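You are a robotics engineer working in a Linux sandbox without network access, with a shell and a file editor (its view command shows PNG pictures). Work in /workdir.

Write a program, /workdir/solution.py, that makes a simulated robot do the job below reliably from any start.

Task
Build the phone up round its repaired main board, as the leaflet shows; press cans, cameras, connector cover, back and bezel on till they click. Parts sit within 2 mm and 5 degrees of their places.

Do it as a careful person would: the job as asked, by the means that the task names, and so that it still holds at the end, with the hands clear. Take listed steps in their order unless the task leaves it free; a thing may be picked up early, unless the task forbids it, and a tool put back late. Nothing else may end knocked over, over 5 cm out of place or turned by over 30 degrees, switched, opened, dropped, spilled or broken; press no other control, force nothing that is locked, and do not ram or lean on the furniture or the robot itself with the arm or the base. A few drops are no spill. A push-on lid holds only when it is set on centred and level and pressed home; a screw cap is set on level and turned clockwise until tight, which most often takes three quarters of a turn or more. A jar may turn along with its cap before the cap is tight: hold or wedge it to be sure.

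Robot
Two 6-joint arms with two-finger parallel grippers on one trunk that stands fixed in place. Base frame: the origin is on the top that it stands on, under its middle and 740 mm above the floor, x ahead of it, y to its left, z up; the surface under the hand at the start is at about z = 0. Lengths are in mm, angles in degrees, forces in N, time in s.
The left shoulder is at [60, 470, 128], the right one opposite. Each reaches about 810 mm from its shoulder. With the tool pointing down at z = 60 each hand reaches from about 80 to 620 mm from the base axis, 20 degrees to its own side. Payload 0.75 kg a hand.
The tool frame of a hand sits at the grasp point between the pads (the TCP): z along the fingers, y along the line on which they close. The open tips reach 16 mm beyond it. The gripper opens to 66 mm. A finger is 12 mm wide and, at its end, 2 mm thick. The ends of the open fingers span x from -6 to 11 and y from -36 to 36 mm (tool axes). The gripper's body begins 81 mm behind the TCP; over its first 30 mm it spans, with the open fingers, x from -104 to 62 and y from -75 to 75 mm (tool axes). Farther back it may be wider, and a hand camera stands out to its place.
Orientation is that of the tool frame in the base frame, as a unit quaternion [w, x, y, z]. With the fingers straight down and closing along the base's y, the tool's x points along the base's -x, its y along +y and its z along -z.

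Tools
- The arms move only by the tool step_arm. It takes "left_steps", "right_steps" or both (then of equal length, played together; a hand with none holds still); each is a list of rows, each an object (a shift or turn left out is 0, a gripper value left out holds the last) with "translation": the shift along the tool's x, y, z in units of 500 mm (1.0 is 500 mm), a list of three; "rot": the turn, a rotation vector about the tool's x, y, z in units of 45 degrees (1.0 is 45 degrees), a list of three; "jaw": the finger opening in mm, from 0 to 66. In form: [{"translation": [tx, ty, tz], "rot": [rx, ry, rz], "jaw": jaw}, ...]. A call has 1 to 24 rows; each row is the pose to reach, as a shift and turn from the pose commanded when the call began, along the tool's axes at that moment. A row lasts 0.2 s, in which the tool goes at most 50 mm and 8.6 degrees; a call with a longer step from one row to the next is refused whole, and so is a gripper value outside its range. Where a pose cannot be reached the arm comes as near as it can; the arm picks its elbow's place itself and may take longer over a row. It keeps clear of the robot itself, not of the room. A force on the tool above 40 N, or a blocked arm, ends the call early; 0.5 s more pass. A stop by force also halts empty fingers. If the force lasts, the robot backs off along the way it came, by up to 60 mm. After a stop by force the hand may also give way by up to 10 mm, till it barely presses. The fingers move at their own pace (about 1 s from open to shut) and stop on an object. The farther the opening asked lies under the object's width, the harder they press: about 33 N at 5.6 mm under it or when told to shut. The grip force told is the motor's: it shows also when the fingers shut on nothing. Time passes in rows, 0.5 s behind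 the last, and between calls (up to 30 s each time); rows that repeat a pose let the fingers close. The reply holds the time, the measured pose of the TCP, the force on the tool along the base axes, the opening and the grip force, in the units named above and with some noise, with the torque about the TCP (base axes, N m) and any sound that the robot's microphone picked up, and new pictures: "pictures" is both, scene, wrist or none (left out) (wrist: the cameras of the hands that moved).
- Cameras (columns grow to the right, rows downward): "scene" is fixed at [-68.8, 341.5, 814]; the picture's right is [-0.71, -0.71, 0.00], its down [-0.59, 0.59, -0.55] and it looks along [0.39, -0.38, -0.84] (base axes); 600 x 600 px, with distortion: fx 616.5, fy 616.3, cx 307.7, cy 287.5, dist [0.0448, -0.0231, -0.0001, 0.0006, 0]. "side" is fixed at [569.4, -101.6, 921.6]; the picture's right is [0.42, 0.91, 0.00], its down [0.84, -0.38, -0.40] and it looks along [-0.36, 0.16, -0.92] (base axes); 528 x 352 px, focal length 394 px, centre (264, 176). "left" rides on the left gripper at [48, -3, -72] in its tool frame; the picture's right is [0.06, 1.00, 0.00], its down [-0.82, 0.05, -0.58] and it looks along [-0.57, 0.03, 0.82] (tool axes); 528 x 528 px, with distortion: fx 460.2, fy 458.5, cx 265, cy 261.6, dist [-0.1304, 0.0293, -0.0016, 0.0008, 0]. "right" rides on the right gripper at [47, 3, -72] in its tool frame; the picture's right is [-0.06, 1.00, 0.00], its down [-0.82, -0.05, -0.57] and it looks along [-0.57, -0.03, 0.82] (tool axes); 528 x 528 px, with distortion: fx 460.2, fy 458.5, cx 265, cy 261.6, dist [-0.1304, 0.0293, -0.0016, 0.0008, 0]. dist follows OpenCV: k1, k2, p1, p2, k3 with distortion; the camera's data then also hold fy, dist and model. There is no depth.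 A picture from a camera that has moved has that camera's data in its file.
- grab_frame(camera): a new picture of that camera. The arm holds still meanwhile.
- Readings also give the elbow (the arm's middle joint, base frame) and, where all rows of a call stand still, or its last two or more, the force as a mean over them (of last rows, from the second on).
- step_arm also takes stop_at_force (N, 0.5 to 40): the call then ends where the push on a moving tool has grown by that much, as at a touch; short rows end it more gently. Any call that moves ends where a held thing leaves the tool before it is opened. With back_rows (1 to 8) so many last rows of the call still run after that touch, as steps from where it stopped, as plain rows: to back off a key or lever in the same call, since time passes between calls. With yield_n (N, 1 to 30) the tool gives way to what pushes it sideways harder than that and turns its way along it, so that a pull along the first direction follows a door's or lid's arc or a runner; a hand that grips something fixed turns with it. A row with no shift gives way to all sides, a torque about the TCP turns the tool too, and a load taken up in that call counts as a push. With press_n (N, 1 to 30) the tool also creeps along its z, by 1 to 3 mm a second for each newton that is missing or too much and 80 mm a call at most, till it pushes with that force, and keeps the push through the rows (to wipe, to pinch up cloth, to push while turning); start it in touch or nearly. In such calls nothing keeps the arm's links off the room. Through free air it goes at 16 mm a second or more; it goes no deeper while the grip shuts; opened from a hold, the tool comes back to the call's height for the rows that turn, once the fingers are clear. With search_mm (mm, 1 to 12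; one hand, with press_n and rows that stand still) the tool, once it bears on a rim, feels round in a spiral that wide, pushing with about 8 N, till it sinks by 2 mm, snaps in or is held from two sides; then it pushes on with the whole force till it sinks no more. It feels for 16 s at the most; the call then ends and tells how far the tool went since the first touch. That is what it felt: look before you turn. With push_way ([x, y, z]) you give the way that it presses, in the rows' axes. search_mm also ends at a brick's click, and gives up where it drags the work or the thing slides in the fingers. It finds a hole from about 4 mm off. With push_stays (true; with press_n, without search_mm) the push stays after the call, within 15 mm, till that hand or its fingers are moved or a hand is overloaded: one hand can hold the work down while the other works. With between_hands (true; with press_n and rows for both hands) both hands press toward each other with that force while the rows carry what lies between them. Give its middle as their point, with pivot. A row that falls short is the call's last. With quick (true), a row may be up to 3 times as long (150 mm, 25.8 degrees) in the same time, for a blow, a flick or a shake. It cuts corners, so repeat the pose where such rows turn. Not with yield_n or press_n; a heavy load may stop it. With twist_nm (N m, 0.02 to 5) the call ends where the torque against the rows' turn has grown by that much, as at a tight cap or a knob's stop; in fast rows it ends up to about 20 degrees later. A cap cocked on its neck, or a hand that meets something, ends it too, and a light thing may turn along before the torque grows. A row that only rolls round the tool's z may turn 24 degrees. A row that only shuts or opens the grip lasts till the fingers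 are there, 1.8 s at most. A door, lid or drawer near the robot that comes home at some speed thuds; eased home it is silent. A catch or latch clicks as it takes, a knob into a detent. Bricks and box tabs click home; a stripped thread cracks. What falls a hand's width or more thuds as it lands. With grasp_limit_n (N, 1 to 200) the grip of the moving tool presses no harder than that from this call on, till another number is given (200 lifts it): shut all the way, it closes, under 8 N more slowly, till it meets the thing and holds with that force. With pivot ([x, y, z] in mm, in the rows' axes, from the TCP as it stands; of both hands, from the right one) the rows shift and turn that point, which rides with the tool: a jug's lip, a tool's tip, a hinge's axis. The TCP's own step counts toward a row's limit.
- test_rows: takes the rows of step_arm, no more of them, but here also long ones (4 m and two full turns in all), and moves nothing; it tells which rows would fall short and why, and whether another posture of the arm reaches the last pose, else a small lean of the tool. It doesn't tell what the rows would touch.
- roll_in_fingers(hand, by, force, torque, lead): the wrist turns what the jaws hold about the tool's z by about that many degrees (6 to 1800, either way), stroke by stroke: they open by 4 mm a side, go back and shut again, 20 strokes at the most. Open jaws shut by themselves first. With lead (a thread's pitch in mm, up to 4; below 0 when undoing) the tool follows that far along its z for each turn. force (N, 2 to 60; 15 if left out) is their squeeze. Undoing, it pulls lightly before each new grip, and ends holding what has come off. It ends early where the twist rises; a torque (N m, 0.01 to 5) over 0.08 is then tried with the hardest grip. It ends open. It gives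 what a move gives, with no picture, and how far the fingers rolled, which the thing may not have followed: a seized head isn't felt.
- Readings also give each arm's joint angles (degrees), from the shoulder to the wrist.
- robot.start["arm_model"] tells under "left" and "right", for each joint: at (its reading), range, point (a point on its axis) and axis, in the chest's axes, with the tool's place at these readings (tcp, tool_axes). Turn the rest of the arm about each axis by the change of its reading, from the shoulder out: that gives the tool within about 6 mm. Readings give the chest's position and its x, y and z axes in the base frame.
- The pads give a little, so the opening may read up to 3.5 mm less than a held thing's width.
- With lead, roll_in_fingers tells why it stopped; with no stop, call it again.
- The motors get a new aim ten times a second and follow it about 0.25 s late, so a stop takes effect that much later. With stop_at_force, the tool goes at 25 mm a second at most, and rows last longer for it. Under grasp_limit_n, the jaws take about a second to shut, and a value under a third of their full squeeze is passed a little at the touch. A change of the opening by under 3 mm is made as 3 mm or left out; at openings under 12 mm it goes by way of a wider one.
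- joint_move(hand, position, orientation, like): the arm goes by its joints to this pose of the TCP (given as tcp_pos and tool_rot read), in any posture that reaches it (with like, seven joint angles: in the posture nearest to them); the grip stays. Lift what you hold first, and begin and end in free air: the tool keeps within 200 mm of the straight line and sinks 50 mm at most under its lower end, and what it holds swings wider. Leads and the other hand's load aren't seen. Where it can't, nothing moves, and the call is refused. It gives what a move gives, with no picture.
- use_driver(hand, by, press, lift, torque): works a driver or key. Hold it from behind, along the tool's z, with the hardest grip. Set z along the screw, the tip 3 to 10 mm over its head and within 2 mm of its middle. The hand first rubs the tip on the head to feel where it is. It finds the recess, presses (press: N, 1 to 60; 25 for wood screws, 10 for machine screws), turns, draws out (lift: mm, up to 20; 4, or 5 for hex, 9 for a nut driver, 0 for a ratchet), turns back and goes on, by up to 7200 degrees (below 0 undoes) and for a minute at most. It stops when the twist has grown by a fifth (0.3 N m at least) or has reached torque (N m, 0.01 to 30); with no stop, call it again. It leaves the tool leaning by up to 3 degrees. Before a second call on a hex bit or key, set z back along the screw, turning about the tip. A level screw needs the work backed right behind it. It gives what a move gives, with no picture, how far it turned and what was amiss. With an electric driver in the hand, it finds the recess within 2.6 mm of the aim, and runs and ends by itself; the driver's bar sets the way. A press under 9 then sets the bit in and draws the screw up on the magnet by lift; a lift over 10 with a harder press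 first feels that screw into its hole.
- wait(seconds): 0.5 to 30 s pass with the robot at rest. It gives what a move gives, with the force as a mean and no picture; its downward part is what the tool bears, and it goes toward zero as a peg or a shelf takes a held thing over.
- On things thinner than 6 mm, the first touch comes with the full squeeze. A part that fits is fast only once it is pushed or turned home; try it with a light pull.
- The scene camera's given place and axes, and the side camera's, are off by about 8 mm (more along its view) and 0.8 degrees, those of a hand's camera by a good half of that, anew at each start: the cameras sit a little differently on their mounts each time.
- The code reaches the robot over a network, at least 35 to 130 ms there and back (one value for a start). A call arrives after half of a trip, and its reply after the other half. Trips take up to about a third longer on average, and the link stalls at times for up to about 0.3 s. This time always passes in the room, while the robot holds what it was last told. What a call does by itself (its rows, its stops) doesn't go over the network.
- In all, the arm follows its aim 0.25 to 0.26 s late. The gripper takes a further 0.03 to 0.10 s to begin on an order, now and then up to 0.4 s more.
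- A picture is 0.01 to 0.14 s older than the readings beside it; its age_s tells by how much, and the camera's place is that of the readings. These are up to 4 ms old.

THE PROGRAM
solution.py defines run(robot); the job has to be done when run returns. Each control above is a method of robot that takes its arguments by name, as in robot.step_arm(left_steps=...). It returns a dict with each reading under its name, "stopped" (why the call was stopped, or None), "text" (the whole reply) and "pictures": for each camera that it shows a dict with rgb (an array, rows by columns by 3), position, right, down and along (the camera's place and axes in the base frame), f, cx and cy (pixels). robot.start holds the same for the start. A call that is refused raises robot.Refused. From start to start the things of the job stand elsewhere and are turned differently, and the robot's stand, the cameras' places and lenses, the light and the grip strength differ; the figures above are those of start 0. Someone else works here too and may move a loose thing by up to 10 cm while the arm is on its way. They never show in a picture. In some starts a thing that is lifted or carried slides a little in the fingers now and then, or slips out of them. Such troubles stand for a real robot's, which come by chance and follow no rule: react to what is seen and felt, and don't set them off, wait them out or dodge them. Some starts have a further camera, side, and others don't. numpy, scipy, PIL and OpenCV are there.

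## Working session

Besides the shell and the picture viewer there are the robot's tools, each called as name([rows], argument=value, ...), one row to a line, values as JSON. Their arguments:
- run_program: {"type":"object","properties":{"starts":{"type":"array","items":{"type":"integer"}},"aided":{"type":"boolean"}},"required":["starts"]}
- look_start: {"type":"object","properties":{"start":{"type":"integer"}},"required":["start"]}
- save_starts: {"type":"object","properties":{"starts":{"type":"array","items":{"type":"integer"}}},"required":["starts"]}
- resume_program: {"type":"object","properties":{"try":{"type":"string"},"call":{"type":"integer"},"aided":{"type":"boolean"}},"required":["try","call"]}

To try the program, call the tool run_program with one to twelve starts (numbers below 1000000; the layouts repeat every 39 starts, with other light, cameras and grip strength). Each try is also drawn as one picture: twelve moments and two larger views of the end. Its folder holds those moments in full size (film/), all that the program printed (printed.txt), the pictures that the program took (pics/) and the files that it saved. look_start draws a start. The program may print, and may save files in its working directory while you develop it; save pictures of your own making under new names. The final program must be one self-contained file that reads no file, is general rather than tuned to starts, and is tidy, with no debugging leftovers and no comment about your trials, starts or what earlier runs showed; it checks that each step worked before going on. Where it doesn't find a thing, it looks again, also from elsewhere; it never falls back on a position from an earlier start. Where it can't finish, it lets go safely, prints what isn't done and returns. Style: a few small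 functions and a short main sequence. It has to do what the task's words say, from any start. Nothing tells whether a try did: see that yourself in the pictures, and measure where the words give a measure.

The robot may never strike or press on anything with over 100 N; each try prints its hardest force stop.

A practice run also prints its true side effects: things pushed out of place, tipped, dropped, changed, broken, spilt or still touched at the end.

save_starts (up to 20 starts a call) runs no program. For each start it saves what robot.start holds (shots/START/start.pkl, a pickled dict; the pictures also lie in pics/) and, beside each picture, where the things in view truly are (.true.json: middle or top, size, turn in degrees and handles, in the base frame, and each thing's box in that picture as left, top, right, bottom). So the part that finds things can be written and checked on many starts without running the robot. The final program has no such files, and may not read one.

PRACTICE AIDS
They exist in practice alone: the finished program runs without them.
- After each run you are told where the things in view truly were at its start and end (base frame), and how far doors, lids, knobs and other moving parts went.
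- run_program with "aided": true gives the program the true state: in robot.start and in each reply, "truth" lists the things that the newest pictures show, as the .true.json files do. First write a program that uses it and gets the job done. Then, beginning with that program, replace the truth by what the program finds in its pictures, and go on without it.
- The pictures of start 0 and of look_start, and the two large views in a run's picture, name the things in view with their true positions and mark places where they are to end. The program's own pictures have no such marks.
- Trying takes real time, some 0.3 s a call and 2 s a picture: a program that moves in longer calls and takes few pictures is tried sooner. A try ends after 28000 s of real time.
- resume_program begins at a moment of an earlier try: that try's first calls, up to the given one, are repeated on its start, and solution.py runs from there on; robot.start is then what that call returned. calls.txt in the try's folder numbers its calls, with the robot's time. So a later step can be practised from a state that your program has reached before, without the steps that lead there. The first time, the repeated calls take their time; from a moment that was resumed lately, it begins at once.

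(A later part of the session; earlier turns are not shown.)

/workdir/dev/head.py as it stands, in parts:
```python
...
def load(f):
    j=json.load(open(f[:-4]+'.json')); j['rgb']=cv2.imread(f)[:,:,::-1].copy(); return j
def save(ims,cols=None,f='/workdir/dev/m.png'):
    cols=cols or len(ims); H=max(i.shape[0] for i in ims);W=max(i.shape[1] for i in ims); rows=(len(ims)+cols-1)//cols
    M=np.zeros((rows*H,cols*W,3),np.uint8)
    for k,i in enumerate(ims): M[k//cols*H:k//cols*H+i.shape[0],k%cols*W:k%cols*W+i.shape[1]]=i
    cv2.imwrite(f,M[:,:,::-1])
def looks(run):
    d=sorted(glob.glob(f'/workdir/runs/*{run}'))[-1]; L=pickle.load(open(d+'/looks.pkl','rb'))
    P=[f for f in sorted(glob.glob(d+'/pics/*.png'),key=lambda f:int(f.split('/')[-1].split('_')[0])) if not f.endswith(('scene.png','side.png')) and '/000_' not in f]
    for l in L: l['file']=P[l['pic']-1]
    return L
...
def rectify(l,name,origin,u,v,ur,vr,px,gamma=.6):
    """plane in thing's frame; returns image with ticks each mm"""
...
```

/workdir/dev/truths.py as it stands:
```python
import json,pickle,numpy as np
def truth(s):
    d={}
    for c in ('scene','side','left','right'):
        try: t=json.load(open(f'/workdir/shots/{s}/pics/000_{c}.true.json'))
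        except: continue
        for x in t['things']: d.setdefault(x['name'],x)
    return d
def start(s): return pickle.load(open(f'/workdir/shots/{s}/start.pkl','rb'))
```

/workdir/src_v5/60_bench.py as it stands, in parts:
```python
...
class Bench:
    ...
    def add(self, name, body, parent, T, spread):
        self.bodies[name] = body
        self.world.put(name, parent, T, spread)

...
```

run_program(starts=[40,41,45,46,47,49,50,52,54,55,56,57])

```text
start 40: the program ran to its end; ended at 1323 s after 895 calls; force stops 0; side effects: none; picture: runs/039_start40/film.png
truly, at the start (base frame, mm): repaired main board middle [245.0, 223.0, 16.0], turned -103.0 degrees; phone earpiece middle [344.0, 116.0, 15.0], turned -103.0 degrees; coin motor middle [227.0, 145.0, 15.0], turned -103.0 degrees; loudspeaker box middle [416.0, 190.0, 16.0], turned -103.0 degrees; small charging board middle [401.0, 121.0, 15.0], turned -103.0 degrees; flat phone battery middle [242.0, -165.0, 15.0], turned -102.0 degrees; charging coil plate middle [320.0, -182.0, 13.0], turned -102.0 degrees; sim card carrier middle [406.0, -188.0, 15.0], turned -102.0 degrees; large shield can middle [310.0, 218.0, 14.0], turned -103.0 degrees; small shield can middle [300.0, 174.0, 14.0], turned -103.0 degrees; connector cover middle [290.0, 128.0, 14.0], turned -103.0 degrees; large camera middle [364.0, 206.0, 15.0], turned -103.0 degrees; small camera middle [354.0, 163.0, 15.0], turned -103.0 degrees; teal phone back middle [271.0, -269.0, 14.0], turned -102.0 degrees; camera bezel middle [396.0, -259.0, 14.0], turned -102.0 degrees; open phone frame middle [308.0, 0.0, 27.0], turned -90.0 degrees
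truly, at the end (base frame, mm): repaired main board middle [348.0, 1.0, 28.0], turned -90.0 degrees; loudspeaker box middle [246.0, 18.0, 28.0], turned -90.0 degrees; small charging board middle [247.0, -11.0, 27.0], turned -90.0 degrees; flat phone battery middle [301.0, 0.0, 27.0], turned -90.0 degrees; charging coil plate middle [301.0, 0.0, 30.0], turned -90.0 degrees; large shield can middle [353.0, 0.0, 27.0], turned -90.0 degrees; small shield can middle [344.0, -19.0, 27.0], turned -88.0 degrees; connector cover middle [335.0, 0.0, 27.0], turned -90.0 degrees; large camera middle [357.0, 20.0, 28.0], turned -90.0 degrees; teal phone back middle [308.0, 0.0, 32.0], turned -90.0 degrees; camera bezel middle [349.0, 19.0, 34.0], turned -90.0 degrees; black spacer middle [293.0, -477.0, 10.0], turned -90.0 degrees; small heat pad middle [225.0, -503.0, 10.0], turned -90.0 degrees; thumb nut middle [341.0, -477.0, 12.0], turned -90.0 degrees; black spacer middle [293.0, -522.0, 10.0], turned -90.0 degrees; wide parts board middle [310.0, -231.0, 7.0], turned -102.0 degrees
BAD pushed [ 0.3  0.   0.  -0.   0.  -0. ]
The phone is built up.

start 41: the program ran to its end; ended at 1330 s after 902 calls; force stops 0; side effects: none; picture: runs/039_start41/film.png
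truly, at the start (base frame, mm): repaired main board middle [119.0, 145.0, 16.0], turned -68.0 degrees; phone earpiece middle [262.0, 113.0, 15.0], turned -68.0 degrees; coin motor middle [149.0, 71.0, 15.0], turned -68.0 degrees; loudspeaker box middle [280.0, 215.0, 16.0], turned -68.0 degrees; small charging board middle [306.0, 150.0, 15.0], turned -68.0 degrees; flat phone battery middle [258.0, -213.0, 15.0], turned -105.0 degrees; charging coil plate middle [335.0, -234.0, 13.0], turned -105.0 degrees; sim card carrier middle [420.0, -245.0, 15.0], turned -105.0 degrees; large shield can middle [176.0, 179.0, 14.0], turned -68.0 degrees; small shield can middle [193.0, 137.0, 14.0], turned -68.0 degrees; connector cover middle [211.0, 93.0, 14.0], turned -68.0 degrees; large camera middle [227.0, 199.0, 15.0], turned -68.0 degrees; small camera middle [244.0, 158.0, 15.0], turned -68.0 degrees; teal phone back middle [281.0, -318.0, 14.0], turned -105.0 degrees; camera bezel middle [406.0, -315.0, 14.0], turned -105.0 degrees; open phone frame middle [308.0, -50.0, 27.0], turned -90.0 degrees
truly, at the end (base frame, mm): repaired main board middle [348.0, -51.0, 28.0], turned -90.0 degrees; phone earpiece middle [374.0, -51.0, 27.0], turned -90.0 degrees; coin motor middle [266.0, -34.0, 27.0], turned -90.0 degrees; loudspeaker box middle [247.0, -33.0, 28.0], turned -90.0 degrees; small charging board middle [247.0, -62.0, 27.0], turned -90.0 degrees; flat phone battery middle [301.0, -50.0, 27.0], turned -90.0 degrees; charging coil plate middle [302.0, -50.0, 30.0], turned -90.0 degrees; sim card carrier middle [266.0, -71.0, 27.0], turned -90.0 degrees; large shield can middle [353.0, -52.0, 27.0], turned -90.0 degrees; small shield can middle [344.0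, -71.0, 27.0], turned -90.0 degrees; connector cover middle [335.0, -52.0, 27.0], turned -90.0 degrees; large camera middle [357.0, -32.0, 28.0], turned -90.0 degrees; small camera middle [340.0, -32.0, 28.0], turned -90.0 degrees; teal phone back middle [308.0, -50.0, 32.0], turned -90.0 degrees; camera bezel middle [349.0, -32.0, 34.0], turned -90.0 degrees; wide parts board middle [322.0, -282.0, 7.0], turned -105.0 degrees
The phone is built up.

start 45: the program ran to its end; ended at 1435 s after 931 calls; force stops 0; side effects: none; picture: runs/039_start45/film.png
truly, at the start (base frame, mm): repaired main board middle [180.0, 167.0, 16.0], turned -82.0 degrees; phone earpiece middle [310.0, 101.0, 15.0], turned -82.0 degrees; coin motor middle [190.0, 88.0, 15.0], turned -82.0 degrees; loudspeaker box middle [352.0, 195.0, 16.0], turned -82.0 degrees; small charging board middle [362.0, 126.0, 15.0], turned -82.0 degrees; flat phone battery middle [158.0, -258.0, 15.0], turned -72.0 degrees; charging coil plate middle [234.0, -234.0, 13.0], turned -72.0 degrees; sim card carrier middle [312.0, -197.0, 15.0], turned -72.0 degrees; large shield can middle [243.0, 185.0, 14.0], turned -82.0 degrees; small shield can middle [249.0, 141.0, 14.0], turned -82.0 degrees; connector cover middle [255.0, 93.0, 14.0], turned -82.0 degrees; large camera middle [297.0, 193.0, 15.0], turned -82.0 degrees; small camera middle [303.0, 148.0, 15.0], turned -82.0 degrees; teal phone back middle [235.0, -334.0, 14.0], turned -72.0 degrees; camera bezel middle [338.0, -264.0, 14.0], turned -72.0 degrees; open phone frame middle [308.0, -50.0, 27.0], turned -90.0 degrees
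truly, at the end (base frame, mm): repaired main board middle [349.0, -51.0, 28.0], turned -90.0 degrees; coin motor middle [266.0, -33.0, 27.0], turned -90.0 degrees; loudspeaker box middle [247.0, -33.0, 28.0], turned -90.0 degrees; small charging board middle [247.0, -62.0, 27.0], turned -90.0 degrees; flat phone battery middle [301.0, -50.0, 27.0], turned -90.0 degrees; charging coil plate middle [301.0, -50.0, 30.0], turned -90.0 degrees; sim card carrier middle [265.0, -70.0, 27.0], turned -90.0 degrees; large shield can middle [354.0, -52.0, 27.0], turned -89.0 degrees; small shield can middle [345.0, -71.0, 27.0], turned -90.0 degrees; connector cover middle [335.0, -52.0, 27.0], turned -89.0 degrees; large camera middle [358.0, -32.0, 28.0], turned -91.0 degrees; teal phone back middle [308.0, -50.0, 32.0], turned -90.0 degrees; camera bezel middle [349.0, -31.0, 34.0], turned -90.0 degrees; wide parts board middle [250.0, -282.0, 7.0], turned -72.0 degrees; black spacer middle [293.0, -527.0, 10.0], turned -90.0 degrees; thumb nut middle [341.0, -527.0, 12.0], turned -90.0 degrees
The phone is built up.

start 46: the program ran to its end; ended at 1506 s after 1003 calls; force stops 0; side effects: none; picture: runs/039_start46/film.png
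truly, at the start (base frame, mm): repaired main board middle [219.0, 160.0, 16.0], turned -95.0 degrees; phone earpiece middle [331.0, 68.0, 15.0], turned -95.0 degrees; coin motor middle [212.0, 80.0, 15.0], turned -95.0 degrees; loudspeaker box middle [393.0, 151.0, 16.0], turned -95.0 degrees; small charging board middle [388.0, 81.0, 15.0], turned -95.0 degrees; flat phone battery middle [216.0, -193.0, 15.0], turned -102.0 degrees; charging coil plate middle [295.0, -209.0, 13.0], turned -102.0 degrees; sim card carrier middle [380.0, -215.0, 15.0], turned -102.0 degrees; large shield can middle [284.0, 165.0, 14.0], turned -95.0 degrees; small shield can middle [281.0, 120.0, 14.0], turned -95.0 degrees; connector cover middle [277.0, 72.0, 14.0], turned -95.0 degrees; large camera middle [339.0, 160.0, 15.0], turned -95.0 degrees; small camera middle [335.0, 115.0, 15.0], turned -95.0 degrees; teal phone back middle [246.0, -296.0, 14.0], turned -102.0 degrees; camera bezel middle [370.0, -287.0, 14.0], turned -102.0 degrees; open phone frame middle [358.0, -50.0, 27.0], turned -90.0 degrees
truly, at the end (base frame, mm): repaired main board middle [398.0, -51.0, 28.0], turned -90.0 degrees; coin motor middle [316.0, -33.0, 27.0], turned -90.0 degrees; loudspeaker box middle [297.0, -33.0, 28.0], turned -90.0 degrees; small charging board middle [296.0, -62.0, 27.0], turned -91.0 degrees; flat phone battery middle [351.0, -50.0, 27.0], turned -90.0 degrees; charging coil plate middle [351.0, -50.0, 30.0], turned -90.0 degrees; sim card carrier middle [316.0, -71.0, 27.0], turned -90.0 degrees; large shield can middle [403.0, -52.0, 27.0], turned -90.0 degrees; small shield can middle [394.0, -71.0, 27.0], turned -87.0 degrees; connector cover middle [385.0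, -52.0, 27.0], turned -88.0 degrees; teal phone back middle [358.0, -50.0, 32.0], turned -90.0 degrees; camera bezel middle [399.0, -32.0, 34.0], turned -90.0 degrees; wide parts board middle [284.0, -258.0, 7.0], turned -102.0 degrees; black spacer middle [343.0, -527.0, 10.0], turned -90.0 degrees; small heat pad middle [275.0, -553.0, 10.0], turned -90.0 degrees; thumb nut middle [391.0, -527.0, 12.0], turned -90.0 degrees
regrip bezel 16.5 [-0.04  0.79  0.18]
The phone is built up.

start 47: the program ran to its end; ended at 1346 s after 858 calls; force stops 0; side effects: none; picture: runs/039_start47/film.png
truly, at the start (base frame, mm): repaired main board middle [187.0, 149.0, 16.0], turned -68.0 degrees; phone earpiece middle [330.0, 116.0, 15.0], turned -68.0 degrees; coin motor middle [217.0, 75.0, 15.0], turned -68.0 degrees; loudspeaker box middle [348.0, 218.0, 16.0], turned -68.0 degrees; small charging board middle [374.0, 153.0, 15.0], turned -68.0 degrees; flat phone battery middle [194.0, -181.0, 15.0], turned -118.0 degrees; charging coil plate middle [264.0, -219.0, 13.0], turned -118.0 degrees; sim card carrier middle [345.0, -248.0, 15.0], turned -118.0 degrees; large shield can middle [244.0, 182.0, 14.0], turned -68.0 degrees; small shield can middle [261.0, 140.0, 14.0], turned -68.0 degrees; connector cover middle [278.0, 96.0, 14.0], turned -68.0 degrees; large camera middle [295.0, 203.0, 15.0], turned -68.0 degrees; small camera middle [312.0, 161.0, 15.0], turned -68.0 degrees; teal phone back middle [193.0, -288.0, 14.0], turned -118.0 degrees; camera bezel middle [315.0, -314.0, 14.0], turned -118.0 degrees; open phone frame middle [308.0, -50.0, 27.0], turned -90.0 degrees
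truly, at the end (base frame, mm): repaired main board middle [348.0, -51.0, 28.0], turned -90.0 degrees; coin motor middle [266.0, -34.0, 27.0], turned -90.0 degrees; loudspeaker box middle [247.0, -33.0, 28.0], turned -90.0 degrees; small charging board middle [246.0, -63.0, 27.0], turned -89.0 degrees; flat phone battery middle [301.0, -51.0, 27.0], turned -90.0 degrees; charging coil plate middle [301.0, -51.0, 30.0], turned -90.0 degrees; sim card carrier middle [265.0, -71.0, 27.0], turned -90.0 degrees; large shield can middle [353.0, -52.0, 27.0], turned -90.0 degrees; teal phone back middle [308.0, -50.0, 32.0], turned -90.0 degrees; camera bezel middle [349.0, -31.0, 34.0], turned -90.0 degrees; wide parts board middle [241.0, -263.0, 7.0], turned -118.0 degrees; black spacer middle [293.0, -527.0, 10.0], turned -90.0 degrees; thumb nut middle [341.0, -527.0, 12.0], turned -90.0 degrees; small heat pad middle [225.0, -553.0, 10.0], turned -90.0 degrees; black spacer middle [293.0, -572.0, 10.0], turned -90.0 degrees; thumb nut middle [341.0, -572.0, 12.0], turned -90.0 degrees
The phone is built up.

start 49: the program ran to its end; ended at 1334 s after 903 calls; force stops 0; side effects: none; picture: runs/039_start49/film.png
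truly, at the start (base frame, mm): repaired main board middle [238.0, 176.0, 16.0], turned -78.0 degrees; phone earpiece middle [373.0, 120.0, 15.0], turned -78.0 degrees; coin motor middle [255.0, 98.0, 15.0], turned -78.0 degrees; loudspeaker box middle [408.0, 217.0, 16.0], turned -78.0 degrees; small charging board middle [423.0, 149.0, 15.0], turned -78.0 degrees; flat phone battery middle [246.0, -150.0, 15.0], turned -82.0 degrees; charging coil plate middle [325.0, -139.0, 13.0], turned -82.0 degrees; sim card carrier middle [408.0, -116.0, 15.0], turned -82.0 degrees; large shield can middle [300.0, 199.0, 14.0], turned -78.0 degrees; small shield can middle [309.0, 155.0, 14.0], turned -78.0 degrees; connector cover middle [319.0, 108.0, 14.0], turned -78.0 degrees; large camera middle [353.0, 211.0, 15.0], turned -78.0 degrees; small camera middle [363.0, 167.0, 15.0], turned -78.0 degrees; teal phone back middle [308.0, -238.0, 14.0], turned -82.0 degrees; camera bezel middle [422.0, -187.0, 14.0], turned -82.0 degrees; open phone frame middle [358.0, 0.0, 27.0], turned -90.0 degrees
truly, at the end (base frame, mm): repaired main board middle [398.0, 1.0, 28.0], turned -90.0 degrees; loudspeaker box middle [297.0, 18.0, 28.0], turned -90.0 degrees; small charging board middle [296.0, -12.0, 27.0], turned -90.0 degrees; flat phone battery middle [351.0, 0.0, 27.0], turned -90.0 degrees; charging coil plate middle [351.0, 0.0, 30.0], turned -90.0 degrees; large shield can middle [403.0, 0.0, 27.0], turned -90.0 degrees; small shield can middle [394.0, -19.0, 27.0], turned -90.0 degrees; teal phone back middle [358.0, 0.0, 32.0], turned -90.0 degrees; camera bezel middle [399.0, 19.0, 34.0], turned -90.0 degrees; small heat pad middle [275.0, -503.0, 10.0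], turned -90.0 degrees; black spacer middle [343.0, -477.0, 10.0], turned -90.0 degrees; thumb nut middle [391.0, -477.0, 12.0], turned -90.0 degrees; black spacer middle [343.0, -522.0, 10.0], turned -90.0 degrees; thumb nut middle [391.0, -522.0, 12.0], turned -90.0 degrees; black spacer middle [343.0, -567.0, 10.0], turned -90.0 degrees; customer mainboard middle [275.0, -593.0, 15.0], turned -90.0 degrees
The phone is built up.

start 50: the program ran to its end; ended at 1324 s after 878 calls; force stops 0; side effects: none; picture: runs/039_start50/film.png
truly, at the start (base frame, mm): repaired main board middle [149.0, 185.0, 16.0], turned -101.0 degrees; phone earpiece middle [252.0, 81.0, 15.0], turned -101.0 degrees; coin motor middle [134.0, 106.0, 15.0], turned -101.0 degrees; loudspeaker box middle [322.0, 157.0, 16.0], turned -101.0 degrees; small charging board middle [309.0, 88.0, 15.0], turned -101.0 degrees; flat phone battery middle [216.0, -198.0, 15.0], turned -78.0 degrees; charging coil plate middle [294.0, -181.0, 13.0], turned -78.0 degrees; sim card carrier middle [374.0, -151.0, 15.0], turned -78.0 degrees; large shield can middle [215.0, 182.0, 14.0], turned -101.0 degrees; small shield can middle [207.0, 138.0, 14.0], turned -101.0 degrees; connector cover middle [198.0, 91.0, 14.0], turned -101.0 degrees; large camera middle [269.0, 172.0, 15.0], turned -101.0 degrees; small camera middle [261.0, 128.0, 15.0], turned -101.0 degrees; teal phone back middle [285.0, -280.0, 14.0], turned -78.0 degrees; camera bezel middle [395.0, -221.0, 14.0], turned -78.0 degrees; open phone frame middle [308.0, -50.0, 27.0], turned -90.0 degrees
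truly, at the end (base frame, mm): repaired main board middle [348.0, -51.0, 28.0], turned -90.0 degrees; coin motor middle [265.0, -33.0, 27.0], turned -89.0 degrees; loudspeaker box middle [246.0, -33.0, 28.0], turned -90.0 degrees; small charging board middle [246.0, -63.0, 27.0], turned -90.0 degrees; flat phone battery middle [301.0, -51.0, 27.0], turned -90.0 degrees; charging coil plate middle [301.0, -51.0, 30.0], turned -90.0 degrees; sim card carrier middle [265.0, -70.0, 27.0], turned -90.0 degrees; large shield can middle [353.0, -52.0, 27.0], turned -90.0 degrees; connector cover middle [335.0, -52.0, 27.0], turned -89.0 degrees; small camera middle [340.0, -32.0, 28.0], turned -91.0 degrees; teal phone back middle [308.0, -50.0, 32.0], turned -90.0 degrees; camera bezel middle [349.0, -31.0, 34.0], turned -90.0 degrees; black spacer middle [293.0, -527.0, 10.0], turned -90.0 degrees; thumb nut middle [341.0, -527.0, 12.0], turned -90.0 degrees; wide parts board middle [305.0, -230.0, 7.0], turned -78.0 degrees; small heat pad middle [225.0, -553.0, 10.0], turned -90.0 degrees
The phone is built up.

start 52: the program ran to its end; ended at 1343 s after 927 calls; force stops 0; side effects: none; picture: runs/039_start52/film.png
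truly, at the start (base frame, mm): repaired main board middle [188.0, 224.0, 16.0], turned -101.0 degrees; phone earpiece middle [290.0, 120.0, 15.0], turned -101.0 degrees; coin motor middle [173.0, 145.0, 15.0], turned -101.0 degrees; loudspeaker box middle [361.0, 196.0, 16.0], turned -101.0 degrees; small charging board middle [348.0, 127.0, 15.0], turned -101.0 degrees; flat phone battery middle [142.0, -173.0, 15.0], turned -86.0 degrees; charging coil plate middle [222.0, -168.0, 13.0], turned -86.0 degrees; sim card carrier middle [306.0, -150.0, 15.0], turned -86.0 degrees; large shield can middle [254.0, 221.0, 14.0], turned -101.0 degrees; small shield can middle [245.0, 177.0, 14.0], turned -101.0 degrees; connector cover middle [236.0, 130.0, 14.0], turned -101.0 degrees; large camera middle [308.0, 211.0, 15.0], turned -101.0 degrees; small camera middle [299.0, 167.0, 15.0], turned -101.0 degrees; teal phone back middle [198.0, -264.0, 14.0], turned -86.0 degrees; camera bezel middle [316.0, -221.0, 14.0], turned -86.0 degrees; open phone frame middle [308.0, -50.0, 27.0], turned -90.0 degrees
truly, at the end (base frame, mm): repaired main board middle [348.0, -51.0, 28.0], turned -90.0 degrees; coin motor middle [265.0, -33.0, 27.0], turned -118.0 degrees; loudspeaker box middle [246.0, -33.0, 28.0], turned -90.0 degrees; small charging board middle [247.0, -62.0, 27.0], turned -90.0 degrees; flat phone battery middle [301.0, -51.0, 27.0], turned -90.0 degrees; charging coil plate middle [301.0, -51.0, 30.0], turned -90.0 degrees; sim card carrier middle [265.0, -70.0, 27.0], turned -90.0 degrees; large shield can middle [353.0, -52.0, 27.0], turned -90.0 degrees; connector cover middle [335.0, -52.0, 27.0], turned -90.0 degrees; teal phone back middle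 [308.0, -50.0, 32.0], turned -90.0 degrees; camera bezel middle [349.0, -31.0, 34.0], turned -90.0 degrees; black spacer middle [293.0, -527.0, 10.0], turned -90.0 degrees; thumb nut middle [341.0, -527.0, 12.0], turned -90.0 degrees; wide parts board middle [225.0, -218.0, 7.0], turned -86.0 degrees; small heat pad middle [225.0, -553.0, 10.0], turned -90.0 degrees; black spacer middle [293.0, -572.0, 10.0], turned -90.0 degrees
The phone is built up.

start 54: the program ran to its end; ended at 1420 s after 956 calls; force stops 0; side effects: none; picture: runs/039_start54/film.png
truly, at the start (base frame, mm): repaired main board middle [196.0, 154.0, 16.0], turned -70.0 degrees; phone earpiece middle [337.0, 118.0, 15.0], turned -70.0 degrees; coin motor middle [224.0, 79.0, 15.0], turned -70.0 degrees; loudspeaker box middle [358.0, 220.0, 16.0], turned -70.0 degrees; small charging board middle [383.0, 154.0, 15.0], turned -70.0 degrees; flat phone battery middle [230.0, -158.0, 15.0], turned -96.0 degrees; charging coil plate middle [309.0, -167.0, 13.0], turned -96.0 degrees; sim card carrier middle [395.0, -165.0, 15.0], turned -96.0 degrees; large shield can middle [254.0, 186.0, 14.0], turned -70.0 degrees; small shield can middle [269.0, 144.0, 14.0], turned -70.0 degrees; connector cover middle [286.0, 99.0, 14.0], turned -70.0 degrees; large camera middle [305.0, 205.0, 15.0], turned -70.0 degrees; small camera middle [321.0, 163.0, 15.0], turned -70.0 degrees; teal phone back middle [269.0, -258.0, 14.0], turned -96.0 degrees; camera bezel middle [392.0, -237.0, 14.0], turned -96.0 degrees; open phone frame middle [308.0, -50.0, 27.0], turned -90.0 degrees
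truly, at the end (base frame, mm): repaired main board middle [348.0, -51.0, 28.0], turned -90.0 degrees; coin motor middle [266.0, -33.0, 27.0], turned -89.0 degrees; loudspeaker box middle [247.0, -33.0, 28.0], turned -90.0 degrees; small charging board middle [247.0, -63.0, 27.0], turned -89.0 degrees; flat phone battery middle [301.0, -50.0, 27.0], turned -90.0 degrees; charging coil plate middle [301.0, -50.0, 30.0], turned -90.0 degrees; sim card carrier middle [266.0, -70.0, 27.0], turned -90.0 degrees; large shield can middle [353.0, -52.0, 27.0], turned -90.0 degrees; small shield can middle [344.0, -71.0, 27.0], turned -89.0 degrees; large camera middle [357.0, -32.0, 28.0], turned -90.0 degrees; teal phone back middle [307.0, -51.0, 32.0], turned -90.0 degrees; camera bezel middle [349.0, -32.0, 34.0], turned -90.0 degrees; black spacer middle [293.0, -527.0, 10.0], turned -90.0 degrees; thumb nut middle [341.0, -527.0, 12.0], turned -90.0 degrees; wide parts board middle [304.0, -217.0, 7.0], turned -96.0 degrees; small heat pad middle [225.0, -553.0, 10.0], turned -90.0 degrees
coil plate: stopped in row 13 (right hand): the held thing left the tool
confirm coil plate True [310. -99.  17.] -> [309.9 -98.5  17.5] tilt 41 t=997
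BAD pressed back right [20, 78, 1] [ 0.18 -0.78  0.83  0.02 -0.52 -0.04]
The phone is built up.

start 55: the program ran to its end; ended at 1536 s after 1056 calls; force stops 1, the hardest at 40 N; side effects: none; picture: runs/039_start55/film.png
truly, at the start (base frame, mm): repaired main board middle [260.0, 180.0, 16.0], turned -88.0 degrees; phone earpiece middle [383.0, 101.0, 15.0], turned -88.0 degrees; coin motor middle [263.0, 100.0, 15.0], turned -88.0 degrees; loudspeaker box middle [435.0, 191.0, 16.0], turned -88.0 degrees; small charging board middle [438.0, 121.0, 15.0], turned -88.0 degrees; flat phone battery middle [284.0, -180.0, 15.0], turned -86.0 degrees; charging coil plate middle [363.0, -175.0, 13.0], turned -86.0 degrees; sim card carrier middle [447.0, -157.0, 15.0], turned -86.0 degrees; large shield can middle [325.0, 192.0, 14.0], turned -88.0 degrees; small shield can middle [327.0, 147.0, 14.0], turned -88.0 degrees; connector cover middle [329.0, 99.0, 14.0], turned -88.0 degrees; large camera middle [380.0, 194.0, 15.0], turned -88.0 degrees; small camera middle [382.0, 149.0, 15.0], turned -88.0 degrees; teal phone back middle [340.0, -272.0, 14.0], turned -86.0 degrees; camera bezel middle [457.0, -229.0, 14.0], turned -86.0 degrees; open phone frame middle [358.0, -50.0, 27.0], turned -90.0 degrees
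truly, at the end (base frame, mm): repaired main board middle [399.0, -51.0, 28.0], turned -90.0 degrees; coin motor middle [315.0, -34.0, 27.0], turned -90.0 degrees; loudspeaker box middle [296.0, -33.0, 28.0], turned -90.0 degrees; small charging board middle [296.0, -63.0, 27.0], turned -90.0 degrees; flat phone battery middle [351.0, -51.0, 27.0], turned -90.0 degrees; charging coil plate middle [351.0, -51.0, 30.0], turned -90.0 degrees; sim card carrier middle [316.0, -70.0, 27.0], turned -90.0 degrees; large shield can middle [404.0, -52.0, 27.0], turned -91.0 degrees; teal phone back middle [357.0, -50.0, 32.0], turned -90.0 degrees; camera bezel middle [399.0, -32.0, 34.0], turned -90.0 degrees; black spacer middle [343.0, -527.0, 10.0], turned -90.0 degrees; small heat pad middle [275.0, -553.0, 10.0], turned -90.0 degrees; wide parts board middle [367.0, -225.0, 7.0], turned -86.0 degrees; thumb nut middle [391.0, -527.0, 12.0], turned -90.0 degrees; black spacer middle [343.0, -572.0, 10.0], turned -90.0 degrees; thumb nut middle [391.0, -572.0, 12.0], turned -90.0 degrees
BAD pressed connector cover right [20, 60, 1] [ 0.18  0.02  0.31  0.58  0.31 -1.2 ]
connector cover: stopped in row 4 (right hand): the force on the tool passed its limit at 40 N (the readings are from after the stop)
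charging board: the charging board is not where it should be
confirm charging board True [299. -59.  25.] -> [298.6 -60.   25.1] tilt 1 t=924
BAD pressed back right [28, 66, 0] [ 0.4   0.46  1.01  0.11 -0.19 -0.67]
The phone is built up.

start 56: the program ran to its end; ended at 1372 s after 882 calls; force stops 0; side effects: none; picture: runs/039_start56/film.png
truly, at the start (base frame, mm): repaired main board middle [231.0, 229.0, 16.0], turned -115.0 degrees; phone earpiece middle [304.0, 103.0, 15.0], turned -115.0 degrees; coin motor middle [197.0, 157.0, 15.0], turned -115.0 degrees; loudspeaker box middle [392.0, 160.0, 16.0], turned -115.0 degrees; small charging board middle [362.0, 96.0, 15.0], turned -115.0 degrees; flat phone battery middle [246.0, -194.0, 15.0], turned -86.0 degrees; charging coil plate middle [326.0, -189.0, 13.0], turned -86.0 degrees; sim card carrier middle [410.0, -171.0, 15.0], turned -86.0 degrees; large shield can middle [294.0, 211.0, 14.0], turned -115.0 degrees; small shield can middle [275.0, 170.0, 14.0], turned -115.0 degrees; connector cover middle [255.0, 127.0, 14.0], turned -115.0 degrees; large camera middle [344.0, 187.0, 15.0], turned -115.0 degrees; small camera middle [325.0, 147.0, 15.0], turned -115.0 degrees; teal phone back middle [302.0, -286.0, 14.0], turned -86.0 degrees; camera bezel middle [420.0, -242.0, 14.0], turned -86.0 degrees; open phone frame middle [308.0, -50.0, 27.0], turned -90.0 degrees
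truly, at the end (base frame, mm): repaired main board middle [348.0, -51.0, 28.0], turned -90.0 degrees; coin motor middle [265.0, -34.0, 27.0], turned -89.0 degrees; loudspeaker box middle [247.0, -33.0, 28.0], turned -90.0 degrees; small charging board middle [247.0, -62.0, 27.0], turned -90.0 degrees; flat phone battery middle [301.0, -51.0, 27.0], turned -90.0 degrees; charging coil plate middle [302.0, -51.0, 30.0], turned -90.0 degrees; sim card carrier middle [265.0, -70.0, 27.0], turned -90.0 degrees; large shield can middle [353.0, -52.0, 27.0], turned -90.0 degrees; small shield can middle [344.0, -71.0, 27.0], turned -90.0 degrees; connector cover middle [335.0, -52.0, 27.0], turned -90.0 degrees; large camera middle [357.0, -32.0, 28.0], turned -91.0 degrees; teal phone back middle [308.0, -50.0, 32.0], turned -90.0 degrees; camera bezel middle [349.0, -32.0, 34.0], turned -90.0 degrees; black spacer middle [293.0, -527.0, 10.0], turned -90.0 degrees; thumb nut middle [341.0, -527.0, 12.0], turned -90.0 degrees; wide parts board middle [329.0, -239.0, 7.0], turned -86.0 degrees
The phone is built up.

start 57: the program ran to its end; ended at 1455 s after 975 calls; force stops 0; side effects: none; picture: runs/039_start57/film.png
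truly, at the start (base frame, mm): repaired main board middle [219.0, 218.0, 16.0], turned -96.0 degrees; phone earpiece middle [330.0, 123.0, 15.0], turned -96.0 degrees; coin motor middle [211.0, 139.0, 15.0], turned -96.0 degrees; loudspeaker box middle [394.0, 205.0, 16.0], turned -96.0 degrees; small charging board middle [386.0, 135.0, 15.0], turned -96.0 degrees; flat phone battery middle [181.0, -217.0, 15.0], turned -93.0 degrees; charging coil plate middle [261.0, -222.0, 13.0], turned -93.0 degrees; sim card carrier middle [347.0, -215.0, 15.0], turned -93.0 degrees; large shield can middle [285.0, 221.0, 14.0], turned -96.0 degrees; small shield can middle [280.0, 177.0, 14.0], turned -96.0 degrees; connector cover middle [275.0, 129.0, 14.0], turned -96.0 degrees; large camera middle [340.0, 216.0, 15.0], turned -96.0 degrees; small camera middle [335.0, 171.0, 15.0], turned -96.0 degrees; teal phone back middle [226.0, -315.0, 14.0], turned -93.0 degrees; camera bezel middle [347.0, -287.0, 14.0], turned -93.0 degrees; open phone frame middle [308.0, -50.0, 27.0], turned -90.0 degrees
truly, at the end (base frame, mm): repaired main board middle [350.0, -50.0, 28.0], turned -90.0 degrees; coin motor middle [266.0, -33.0, 27.0], turned -90.0 degrees; loudspeaker box middle [247.0, -32.0, 28.0], turned -90.0 degrees; small charging board middle [247.0, -62.0, 27.0], turned -90.0 degrees; flat phone battery middle [302.0, -50.0, 27.0], turned -90.0 degrees; charging coil plate middle [302.0, -50.0, 30.0], turned -90.0 degrees; sim card carrier middle [266.0, -70.0, 27.0], turned -90.0 degrees; large shield can middle [355.0, -51.0, 27.0], turned -90.0 degrees; small shield can middle [346.0, -70.0, 27.0], turned -89.0 degrees; connector cover middle [336.0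, -51.0, 27.0], turned -90.0 degrees; large camera middle [359.0, -31.0, 28.0], turned -90.0 degrees; teal phone back middle [308.0, -50.0, 32.0], turned -90.0 degrees; camera bezel middle [350.0, -31.0, 34.0], turned -90.0 degrees; wide parts board middle [258.0, -272.0, 7.0], turned -93.0 degrees; black spacer middle [293.0, -527.0, 10.0], turned -90.0 degrees; thumb nut middle [341.0, -527.0, 12.0], turned -90.0 degrees
The phone is built up.
```

```bash
cd /workdir; grep -A42 "== pick.*coin motor" runs/039_start52/full.txt | cut -c1-170 | grep -v "jig\|mat "; echo; grep -A75 "== pick.*charging" runs/039_start55/full.txt | cut -c1-170 | grep -v " jig\| mat "
```

```text
== pick t=658 coin motor left
  v081 coin motor       n  42 share 0.98 [ 0.11  0.02 -0.01 -0.    0.01  0.01] sd [1.66 1.66 0.16 2.92] 0.1s g1
  v082 coin motor       n  42 share 0.98 [ 0.03  0.09 -0.   -0.    0.01  0.  ] sd [0.42 0.41 0.15 3.08] 0.1s g1
  settle 2s [-0.55  0.83 -7.51  0.47 -0.06  0.12] -> [ 0.14 -0.52 -0.95 -0.02  0.01  0.11]
  settle 9s [ 0.14 -0.52 -5.95 -0.02  0.01  0.11] -> [-0.24 -0.47 -0.01  0.07  0.09 -0.21]
  v083 coin motor       n  42 share 0.98 [-0.01 -0.04  0.   -0.    0.   -0.  ] sd [0.33 0.32 0.14 3.16] 0.1s g1
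  settle 10s [-0.17 -0.48  0.06  0.08  0.07 -0.21] -> [-0.    0.36  0.22  0.32  0.14 -0.21]
== pinch t=690 coin motor left
  v084 coin motor       n  36 share 0.96 [ 0.01  0.02  0.   -0.01  0.   -0.  ] sd [0.71 0.16 0.14 0.51] 0.1s g1
  v085 coin motor       n  26 share 0.99 [ 0.01  0.    0.   -0.01  0.   -0.  ] sd [0.14 0.12 0.17 0.59] 0.0s g1
  ok held coin motor 8.7 [ 0.83 -0.01 -1.04] tilt 0
== place t=695 coin motor left
  v086 frame            n 512 share 0.57 [ 0.24 -0.02  0.06  0.01  0.    0.11] sd [0.24 0.22 0.17 0.23] 0.1s g1
  v086 coin motor       n  26 share 0.89 [-0.01  0.   -0.01 -0.    0.03  0.  ] sd [0.11 0.07 0.17 0.59] 0.0s g2
  v087 frame            n 375 share 0.56 [-0.04 -0.01  0.01  0.01 -0.    0.02] sd [0.13 0.11 0.15 0.12] 0.1s g1
  v087 coin motor       n  38 share 0.64 [-0.01 -0.   -0.01 -0.    0.05  0.  ] sd [0.11 0.07 0.16 0.59] 0.0s g1
  v087 coin motor       n  38 share 0.68 [-0.    0.02 -0.17  0.05  0.36  0.  ] sd [0.23 0.21 1.51 0.77] 0.1s g0
  settle 3s [-0.11  1.55 -7.66  0.25  0.12 -0.27] -> [ 0.48 -0.17 -0.7   0.08 -0.04 -0.27]
  v088 frame            n 282 share 0.59 [-0.01 -0.01 -0.01  0.01  0.01  0.  ] sd [0.11 0.09 0.14 0.11] 0.1s g1
  v088 coin motor       n  38 share 0.63 [-0.01  0.   -0.01 -0.01  0.02  0.  ] sd [0.11 0.06 0.16 0.59] 0.0s g0
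  v088 coin motor       n  38 share 0.68 [ 0.    0.01 -0.14  0.03  0.37  0.  ] sd [0.23 0.21 1.51 0.77] 0.1s g0
  settle 10s [ 0.55 -0.19 -1.82  0.06 -0.08 -0.24] -> [ 0.12  0.29 -0.11  0.31  0.03 -0.25]
  v089 frame            n 265 share 0.60 [ 0.04 -0.01  0.05  0.01 -0.01 -0.  ] sd [0.1  0.08 0.13 0.1 ] 0.1s g1
  v089 coin motor       n  38 share 0.64 [-0.01  0.   -0.01 -0.    0.03  0.  ] sd [0.1  0.06 0.16 0.59] 0.0s g0
  v089 coin motor       n  38 share 0.69 [-0.    0.01 -0.13  0.03  0.24  0.  ] sd [0.23 0.21 1.51 0.77] 0.1s g0
  settle 0s [ 0.06 -0.04  0.02  0.26  0.02 -0.24] -> [ 0.06 -0.04  0.02  0.26  0.02 -0.24]
  v090 frame            n 765 share 0.62 [ 0.09 -0.13  0.01  0.   -0.   -0.07] sd [0.23 0.22 0.12 0.22] 0.1s g2
  v090 coin motor       n  61 share 0.92 [-0.13  0.06 -0.17 -0.09  0.18 -0.  ] sd [1.   1.   0.71 2.5 ] 0.1s g2
  ok placed coin motor on frame [-0.13  0.06 -0.17 -0.09  0.18  0.  ]
== choose_grip t=724 earpiece left
== pick t=724 earpiece left
  v091 earpiece         n  71 share 0.84 [-0.07  0.14 -0.01 -0.02 -0.   -0.  ] sd [1.66 1.66 0.17 2.92] 0.2s g0

== pick t=834 charging board left
  v108 charging board   n 313 share 0.79 [ 0.   -0.01 -0.03 -0.    0.07  0.06] sd [1.66 1.66 0.17 2.92] 0.5s g0
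  v109 charging board   n 294 share 0.81 [ 0.11 -0.   -0.05 -0.03  0.09 -0.12] sd [0.42 0.41 0.16 1.03] 0.1s g0
  settle 8s [ -0.61   0.65 -10.16   0.31   0.28   0.16] -> [ 0.61  0.21 -0.18 -0.16 -0.07  0.12]
  settle 4s [ 0.61  0.23 -5.18 -0.16 -0.07  0.12] -> [ 0.4   0.14 -0.17 -0.08 -0.31  0.14]
  v110 charging board   n 293 share 0.79 [ 0.02 -0.05 -0.01 -0.02  0.05 -0.13] sd [0.32 0.32 0.15 0.74] 0.1s g0
  settle 0s [ 0.25 -0.   -0.21 -0.04 -0.28  0.01] -> [ 0.25 -0.   -0.21 -0.04 -0.28  0.01]
== pinch t=858 charging board left
  v111 charging board   n 198 share 0.76 [-0.17  0.05 -0.04 -0.05  0.08  0.08] sd [0.22 0.16 0.14 0.49] 0.0s g0
  v112 charging board   n 199 share 0.77 [ 0.    0.02 -0.01 -0.07  0.13 -0.02] sd [0.13 0.11 0.16 0.35] 0.0s g0
  v112 charging board   n 199 share 0.78 [ 0.02  0.02 -0.03 -0.18  0.13 -0.03] sd [0.24 0.23 1.51 0.61] 0.1s g0
  ok held charging board 18.1 [ 0.09 -0.08 -2.1 ] tilt 8
== place t=865 charging board left
  v113 frame            n 278 share 0.77 [ 0.01  0.05  0.1   0.01 -0.   -0.06] sd [0.35 0.25 0.35 0.28] 0.2s g1
  v113 charging board   n 151 share 0.63 [-0.01  0.    0.01 -0.08 -0.03 -0.02] sd [0.09 0.04 0.14 0.17] 0.0s g0
  v113 charging board   n 151 share 0.63 [-0.02 -0.    0.01 -0.45 -0.32 -0.05] sd [0.22 0.2  1.51 0.53] 0.1s g0
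  v114 frame            n 249 share 0.71 [ 0.18  0.    0.12  0.01 -0.02  0.01] sd [0.22 0.1  0.28 0.12] 0.1s g2
  v114 charging board   n 153 share 0.62 [-0.01 -0.    0.01 -0.04 -0.01 -0.  ] sd [0.08 0.03 0.13 0.14] 0.0s g0
  v114 charging board   n 153 share 0.68 [-0.07 -0.08  0.2  -1.45 -0.45  0.1 ] sd [0.22 0.2  1.51 0.52] 0.1s g0
  settle 9s [  0.39  -0.29 -11.82   0.21   0.12   0.15] -> [0.05 0.02 0.16 0.47 0.03 0.03]
  v115 frame            n 252 share 0.56 [ 0.01 -0.    0.02  0.    0.    0.  ] sd [0.19 0.09 0.23 0.11] 0.1s g1
  v115 charging board   n 200 share 0.57 [ 0.   -0.   -0.   -0.02  0.01 -0.01] sd [0.08 0.03 0.12 0.13] 0.0s g0
  v115 charging board   n 200 share 0.57 [ 0.02 -0.    0.09 -0.13  0.43 -0.06] sd [0.21 0.2  1.5  0.52] 0.1s g0
  settle 3s [ 0.2  -0.09 -0.87  0.46 -0.01  0.03] -> [ 0.02 -0.09  0.05  0.46  0.01  0.04]
  v116 frame            n 252 share 0.55 [ 0.01 -0.01 -0.    0.   -0.    0.01] sd [0.17 0.08 0.21 0.1 ] 0.1s g2
  v116 charging board   n 200 share 0.55 [ 0.   -0.    0.   -0.02 -0.01 -0.01] sd [0.07 0.02 0.11 0.11] 0.0s g0
  v116 charging board   n 200 share 0.56 [ 0.03 -0.01  0.06 -0.26  0.28 -0.05] sd [0.21 0.2  1.5  0.51] 0.1s g0
  settle 0s [ 0.15 -0.19 -0.02  0.47 -0.02  0.04] -> [ 0.15 -0.19 -0.02  0.47 -0.02  0.04]
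  v117 frame            n 420 share 0.70 [ 0.04 -0.41 -0.08 -0.01 -0.   -0.05] sd [0.26 0.22 0.21 0.22] 0.1s g2
  v117 charging board   n 292 share 0.42 [ 0.51  0.78 -0.08  0.01  0.52  2.53] sd [1.   1.   0.72 2.5 ] 0.3s g0
charging board: the charging board is not where it should be
== recover t=896 charging board left
  v119 frame            n 978 share 0.62 [-0.19 -0.16  0.02 -0.    0.    0.13] sd [0.72 0.71 0.15 0.71] 0.3s g1
  v120 frame            n 878 share 0.78 [ 0.03 -0.04 -0.01  0.    0.    0.  ] sd [0.14 0.21 0.14 0.17] 0.1s g1
  v121 frame            n 938 share 0.60 [ 0.01  0.03 -0.01 -0.   -0.    0.02] sd [0.13 0.13 0.13 0.13] 0.2s g2
== confirm t=918 charging board right
  v123 frame            n 797 share 0.70 [-0.01  0.    0.01 -0.   -0.   -0.03] sd [0.11 0.12 0.17 0.11] 0.1s g1
  v123 charging board   n 235 share 0.64 [ 0.47 -0.72 -0.09 -0.63  0.11  0.31] sd [1.51 1.5  0.53 5.  ] 0.3s g1
  v124 frame            n 988 share 0.72 [-0.    0.02  0.   -0.01  0.   -0.02] sd [0.09 0.11 0.13 0.1 ] 0.1s g1
  v124 charging board   n 204 share 0.75 [ 0.04  0.03  0.04 -0.13 -0.06 -0.09] sd [0.15 0.13 0.49 0.48] 0.0s g0
confirm charging board True [299. -59.  25.] -> [298.6 -60.   25.1] tilt 1 t=924
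== choose_grip t=924 loudspeaker right
== pick t=928 loudspeaker left
  v125 loudspeaker      n 236 share 0.97 [-0.02 -0.16  0.02  0.    0.01  0.05] sd [1.66 1.66 0.2  2.92] 0.4s g1
  v126 loudspeaker      n 237 share 0.97 [ 0.07  0.04  0.03 -0.01 -0.01 -0.08] sd [0.42 0.41 0.15 1.08] 0.1s g2
  settle 6s [-1.49  1.03 -9.45  0.33  0.46 -0.2 ] -> [-0.38  0.21 -0.98  0.19  0.47  0.22]
  settle 8s [-0.38  0.21 -5.98  0.19  0.47  0.22] -> [-0.23  0.26 -0.39  0.03  0.3   0.24]
  v127 loudspeaker      n 239 share 0.97 [-0.03 -0.02  0.06  0.02 -0.02 -0.05] sd [0.32 0.31 0.15 0.78] 0.1s g1
  settle 0s [ 0.01  0.22 -0.25 -0.03  0.28  0.18] -> [ 0.01  0.22 -0.25 -0.03  0.28  0.18]
== pinch t=953 loudspeaker left
  v128 loudspeaker      n 193 share 0.96 [-0.14 -0.12  0.01 -0.02 -0.08  0.18] sd [0.27 0.17 0.15 0.49] 0.0s g2
  v129 loudspeaker      n 193 share 0.97 [ 0.   -0.01  0.   -0.1  -0.06  0.07] sd [0.13 0.11 0.16 0.42] 0.0s g0
```

```bash
cd /workdir; cat dev/head.py; ls runs/039_start52/pics | head -8; python3 - <<'E'
import pickle
L=pickle.load(open('runs/039_start52/looks.pkl','rb'))
for l in L:
    if l['name']=='coin motor': print(l['no'],l['pic'],l['side'],round(l['share'],2))
E
```

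```text
import cv2, json, pickle, glob, time, sys
import numpy as np
np.set_printoptions(precision=2,suppress=True,linewidth=200)
sys.path.insert(0,'/workdir/dev')
from truths import truth,start
for _f in sorted(glob.glob('/workdir/src/[0-8]*.py')): exec(compile(open(_f).read(),_f,'exec'))
def load(f):
    j=json.load(open(f[:-4]+'.json')); j['rgb']=cv2.imread(f)[:,:,::-1].copy(); return j
def save(ims,cols=None,f='/workdir/dev/m.png'):
    cols=cols or len(ims); H=max(i.shape[0] for i in ims);W=max(i.shape[1] for i in ims); rows=(len(ims)+cols-1)//cols
    M=np.zeros((rows*H,cols*W,3),np.uint8)
    for k,i in enumerate(ims): M[k//cols*H:k//cols*H+i.shape[0],k%cols*W:k%cols*W+i.shape[1]]=i
    cv2.imwrite(f,M[:,:,::-1])
def looks(run):
    d=sorted(glob.glob(f'/workdir/runs/*{run}'))[-1]; L=pickle.load(open(d+'/looks.pkl','rb'))
    P=[f for f in sorted(glob.glob(d+'/pics/*.png'),key=lambda f:int(f.split('/')[-1].split('_')[0])) if not f.endswith(('scene.png','side.png')) and '/000_' not in f]
    for l in L: l['file']=P[l['pic']-1]
    return L
def viewof(l):
    v=View(load(l['file']))
    if 'clear' in l: v.clear=cv2.imdecode(l['clear'],0)
    return v
def rectify(l,name,origin,u,v,ur,vr,px,gamma=.6):
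    """plane in thing's frame; returns image with ticks each mm"""
    V=View(load(l['file'])); U,W=np.meshgrid(np.arange(*ur,1/px),np.arange(*vr,1/px))
    P=np.array(origin)+U[...,None]*np.array(u)+W[...,None]*np.array(v)
    im=cv2.remap(load(l['file'])['rgb'],V.pixels(carry(l['scene'][name],P)).astype(np.float32),None,cv2.INTER_CUBIC)
    im=(255*(im/im.max())**gamma).astype(np.uint8)
    for a in range(int(np.ceil(ur[0])),int(ur[1])+1): x=int((a-ur[0])*px); cv2.line(im,(x,0),(x,9 if a%5==0 else 4),(255,0,0),1)
    for a in range(int(np.ceil(vr[0])),int(vr[1])+1): y=int((a-vr[0])*px); cv2.line(im,(0,y),(9 if a%5==0 else 4,y),(255,0,0),1)
    return im
000_left.json
000_left.png
000_right.json
000_right.png
000_scene.json
000_scene.png
000_side.json
000_side.png
81 79 left 0.98
82 80 left 0.98
83 81 left 0.98
84 82 left 0.96
85 83 left 0.99
86 84 left 0.89
87 85 left 0.64
87 85 left 0.68
88 86 left 0.63
88 86 left 0.68
89 87 left 0.64
89 87 left 0.69
90 88 left 0.92
```

```bash
cd /workdir; cat > dev/t1.py <<'E'
from head import *
L=looks('039_start52'); ims=[]; seen=set()
for l in L:
    if l['name']=='coin motor' and l['no'] not in seen:
        seen.add(l['no']); ims.append(rectify(l,'coin motor',(0,0,3.55),(1,0,0),(0,1,0),(-8,8),(-8,8),16,.8))
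save(ims,5)
E
cd dev; python3 t1.py
```

```text
(no output)
```

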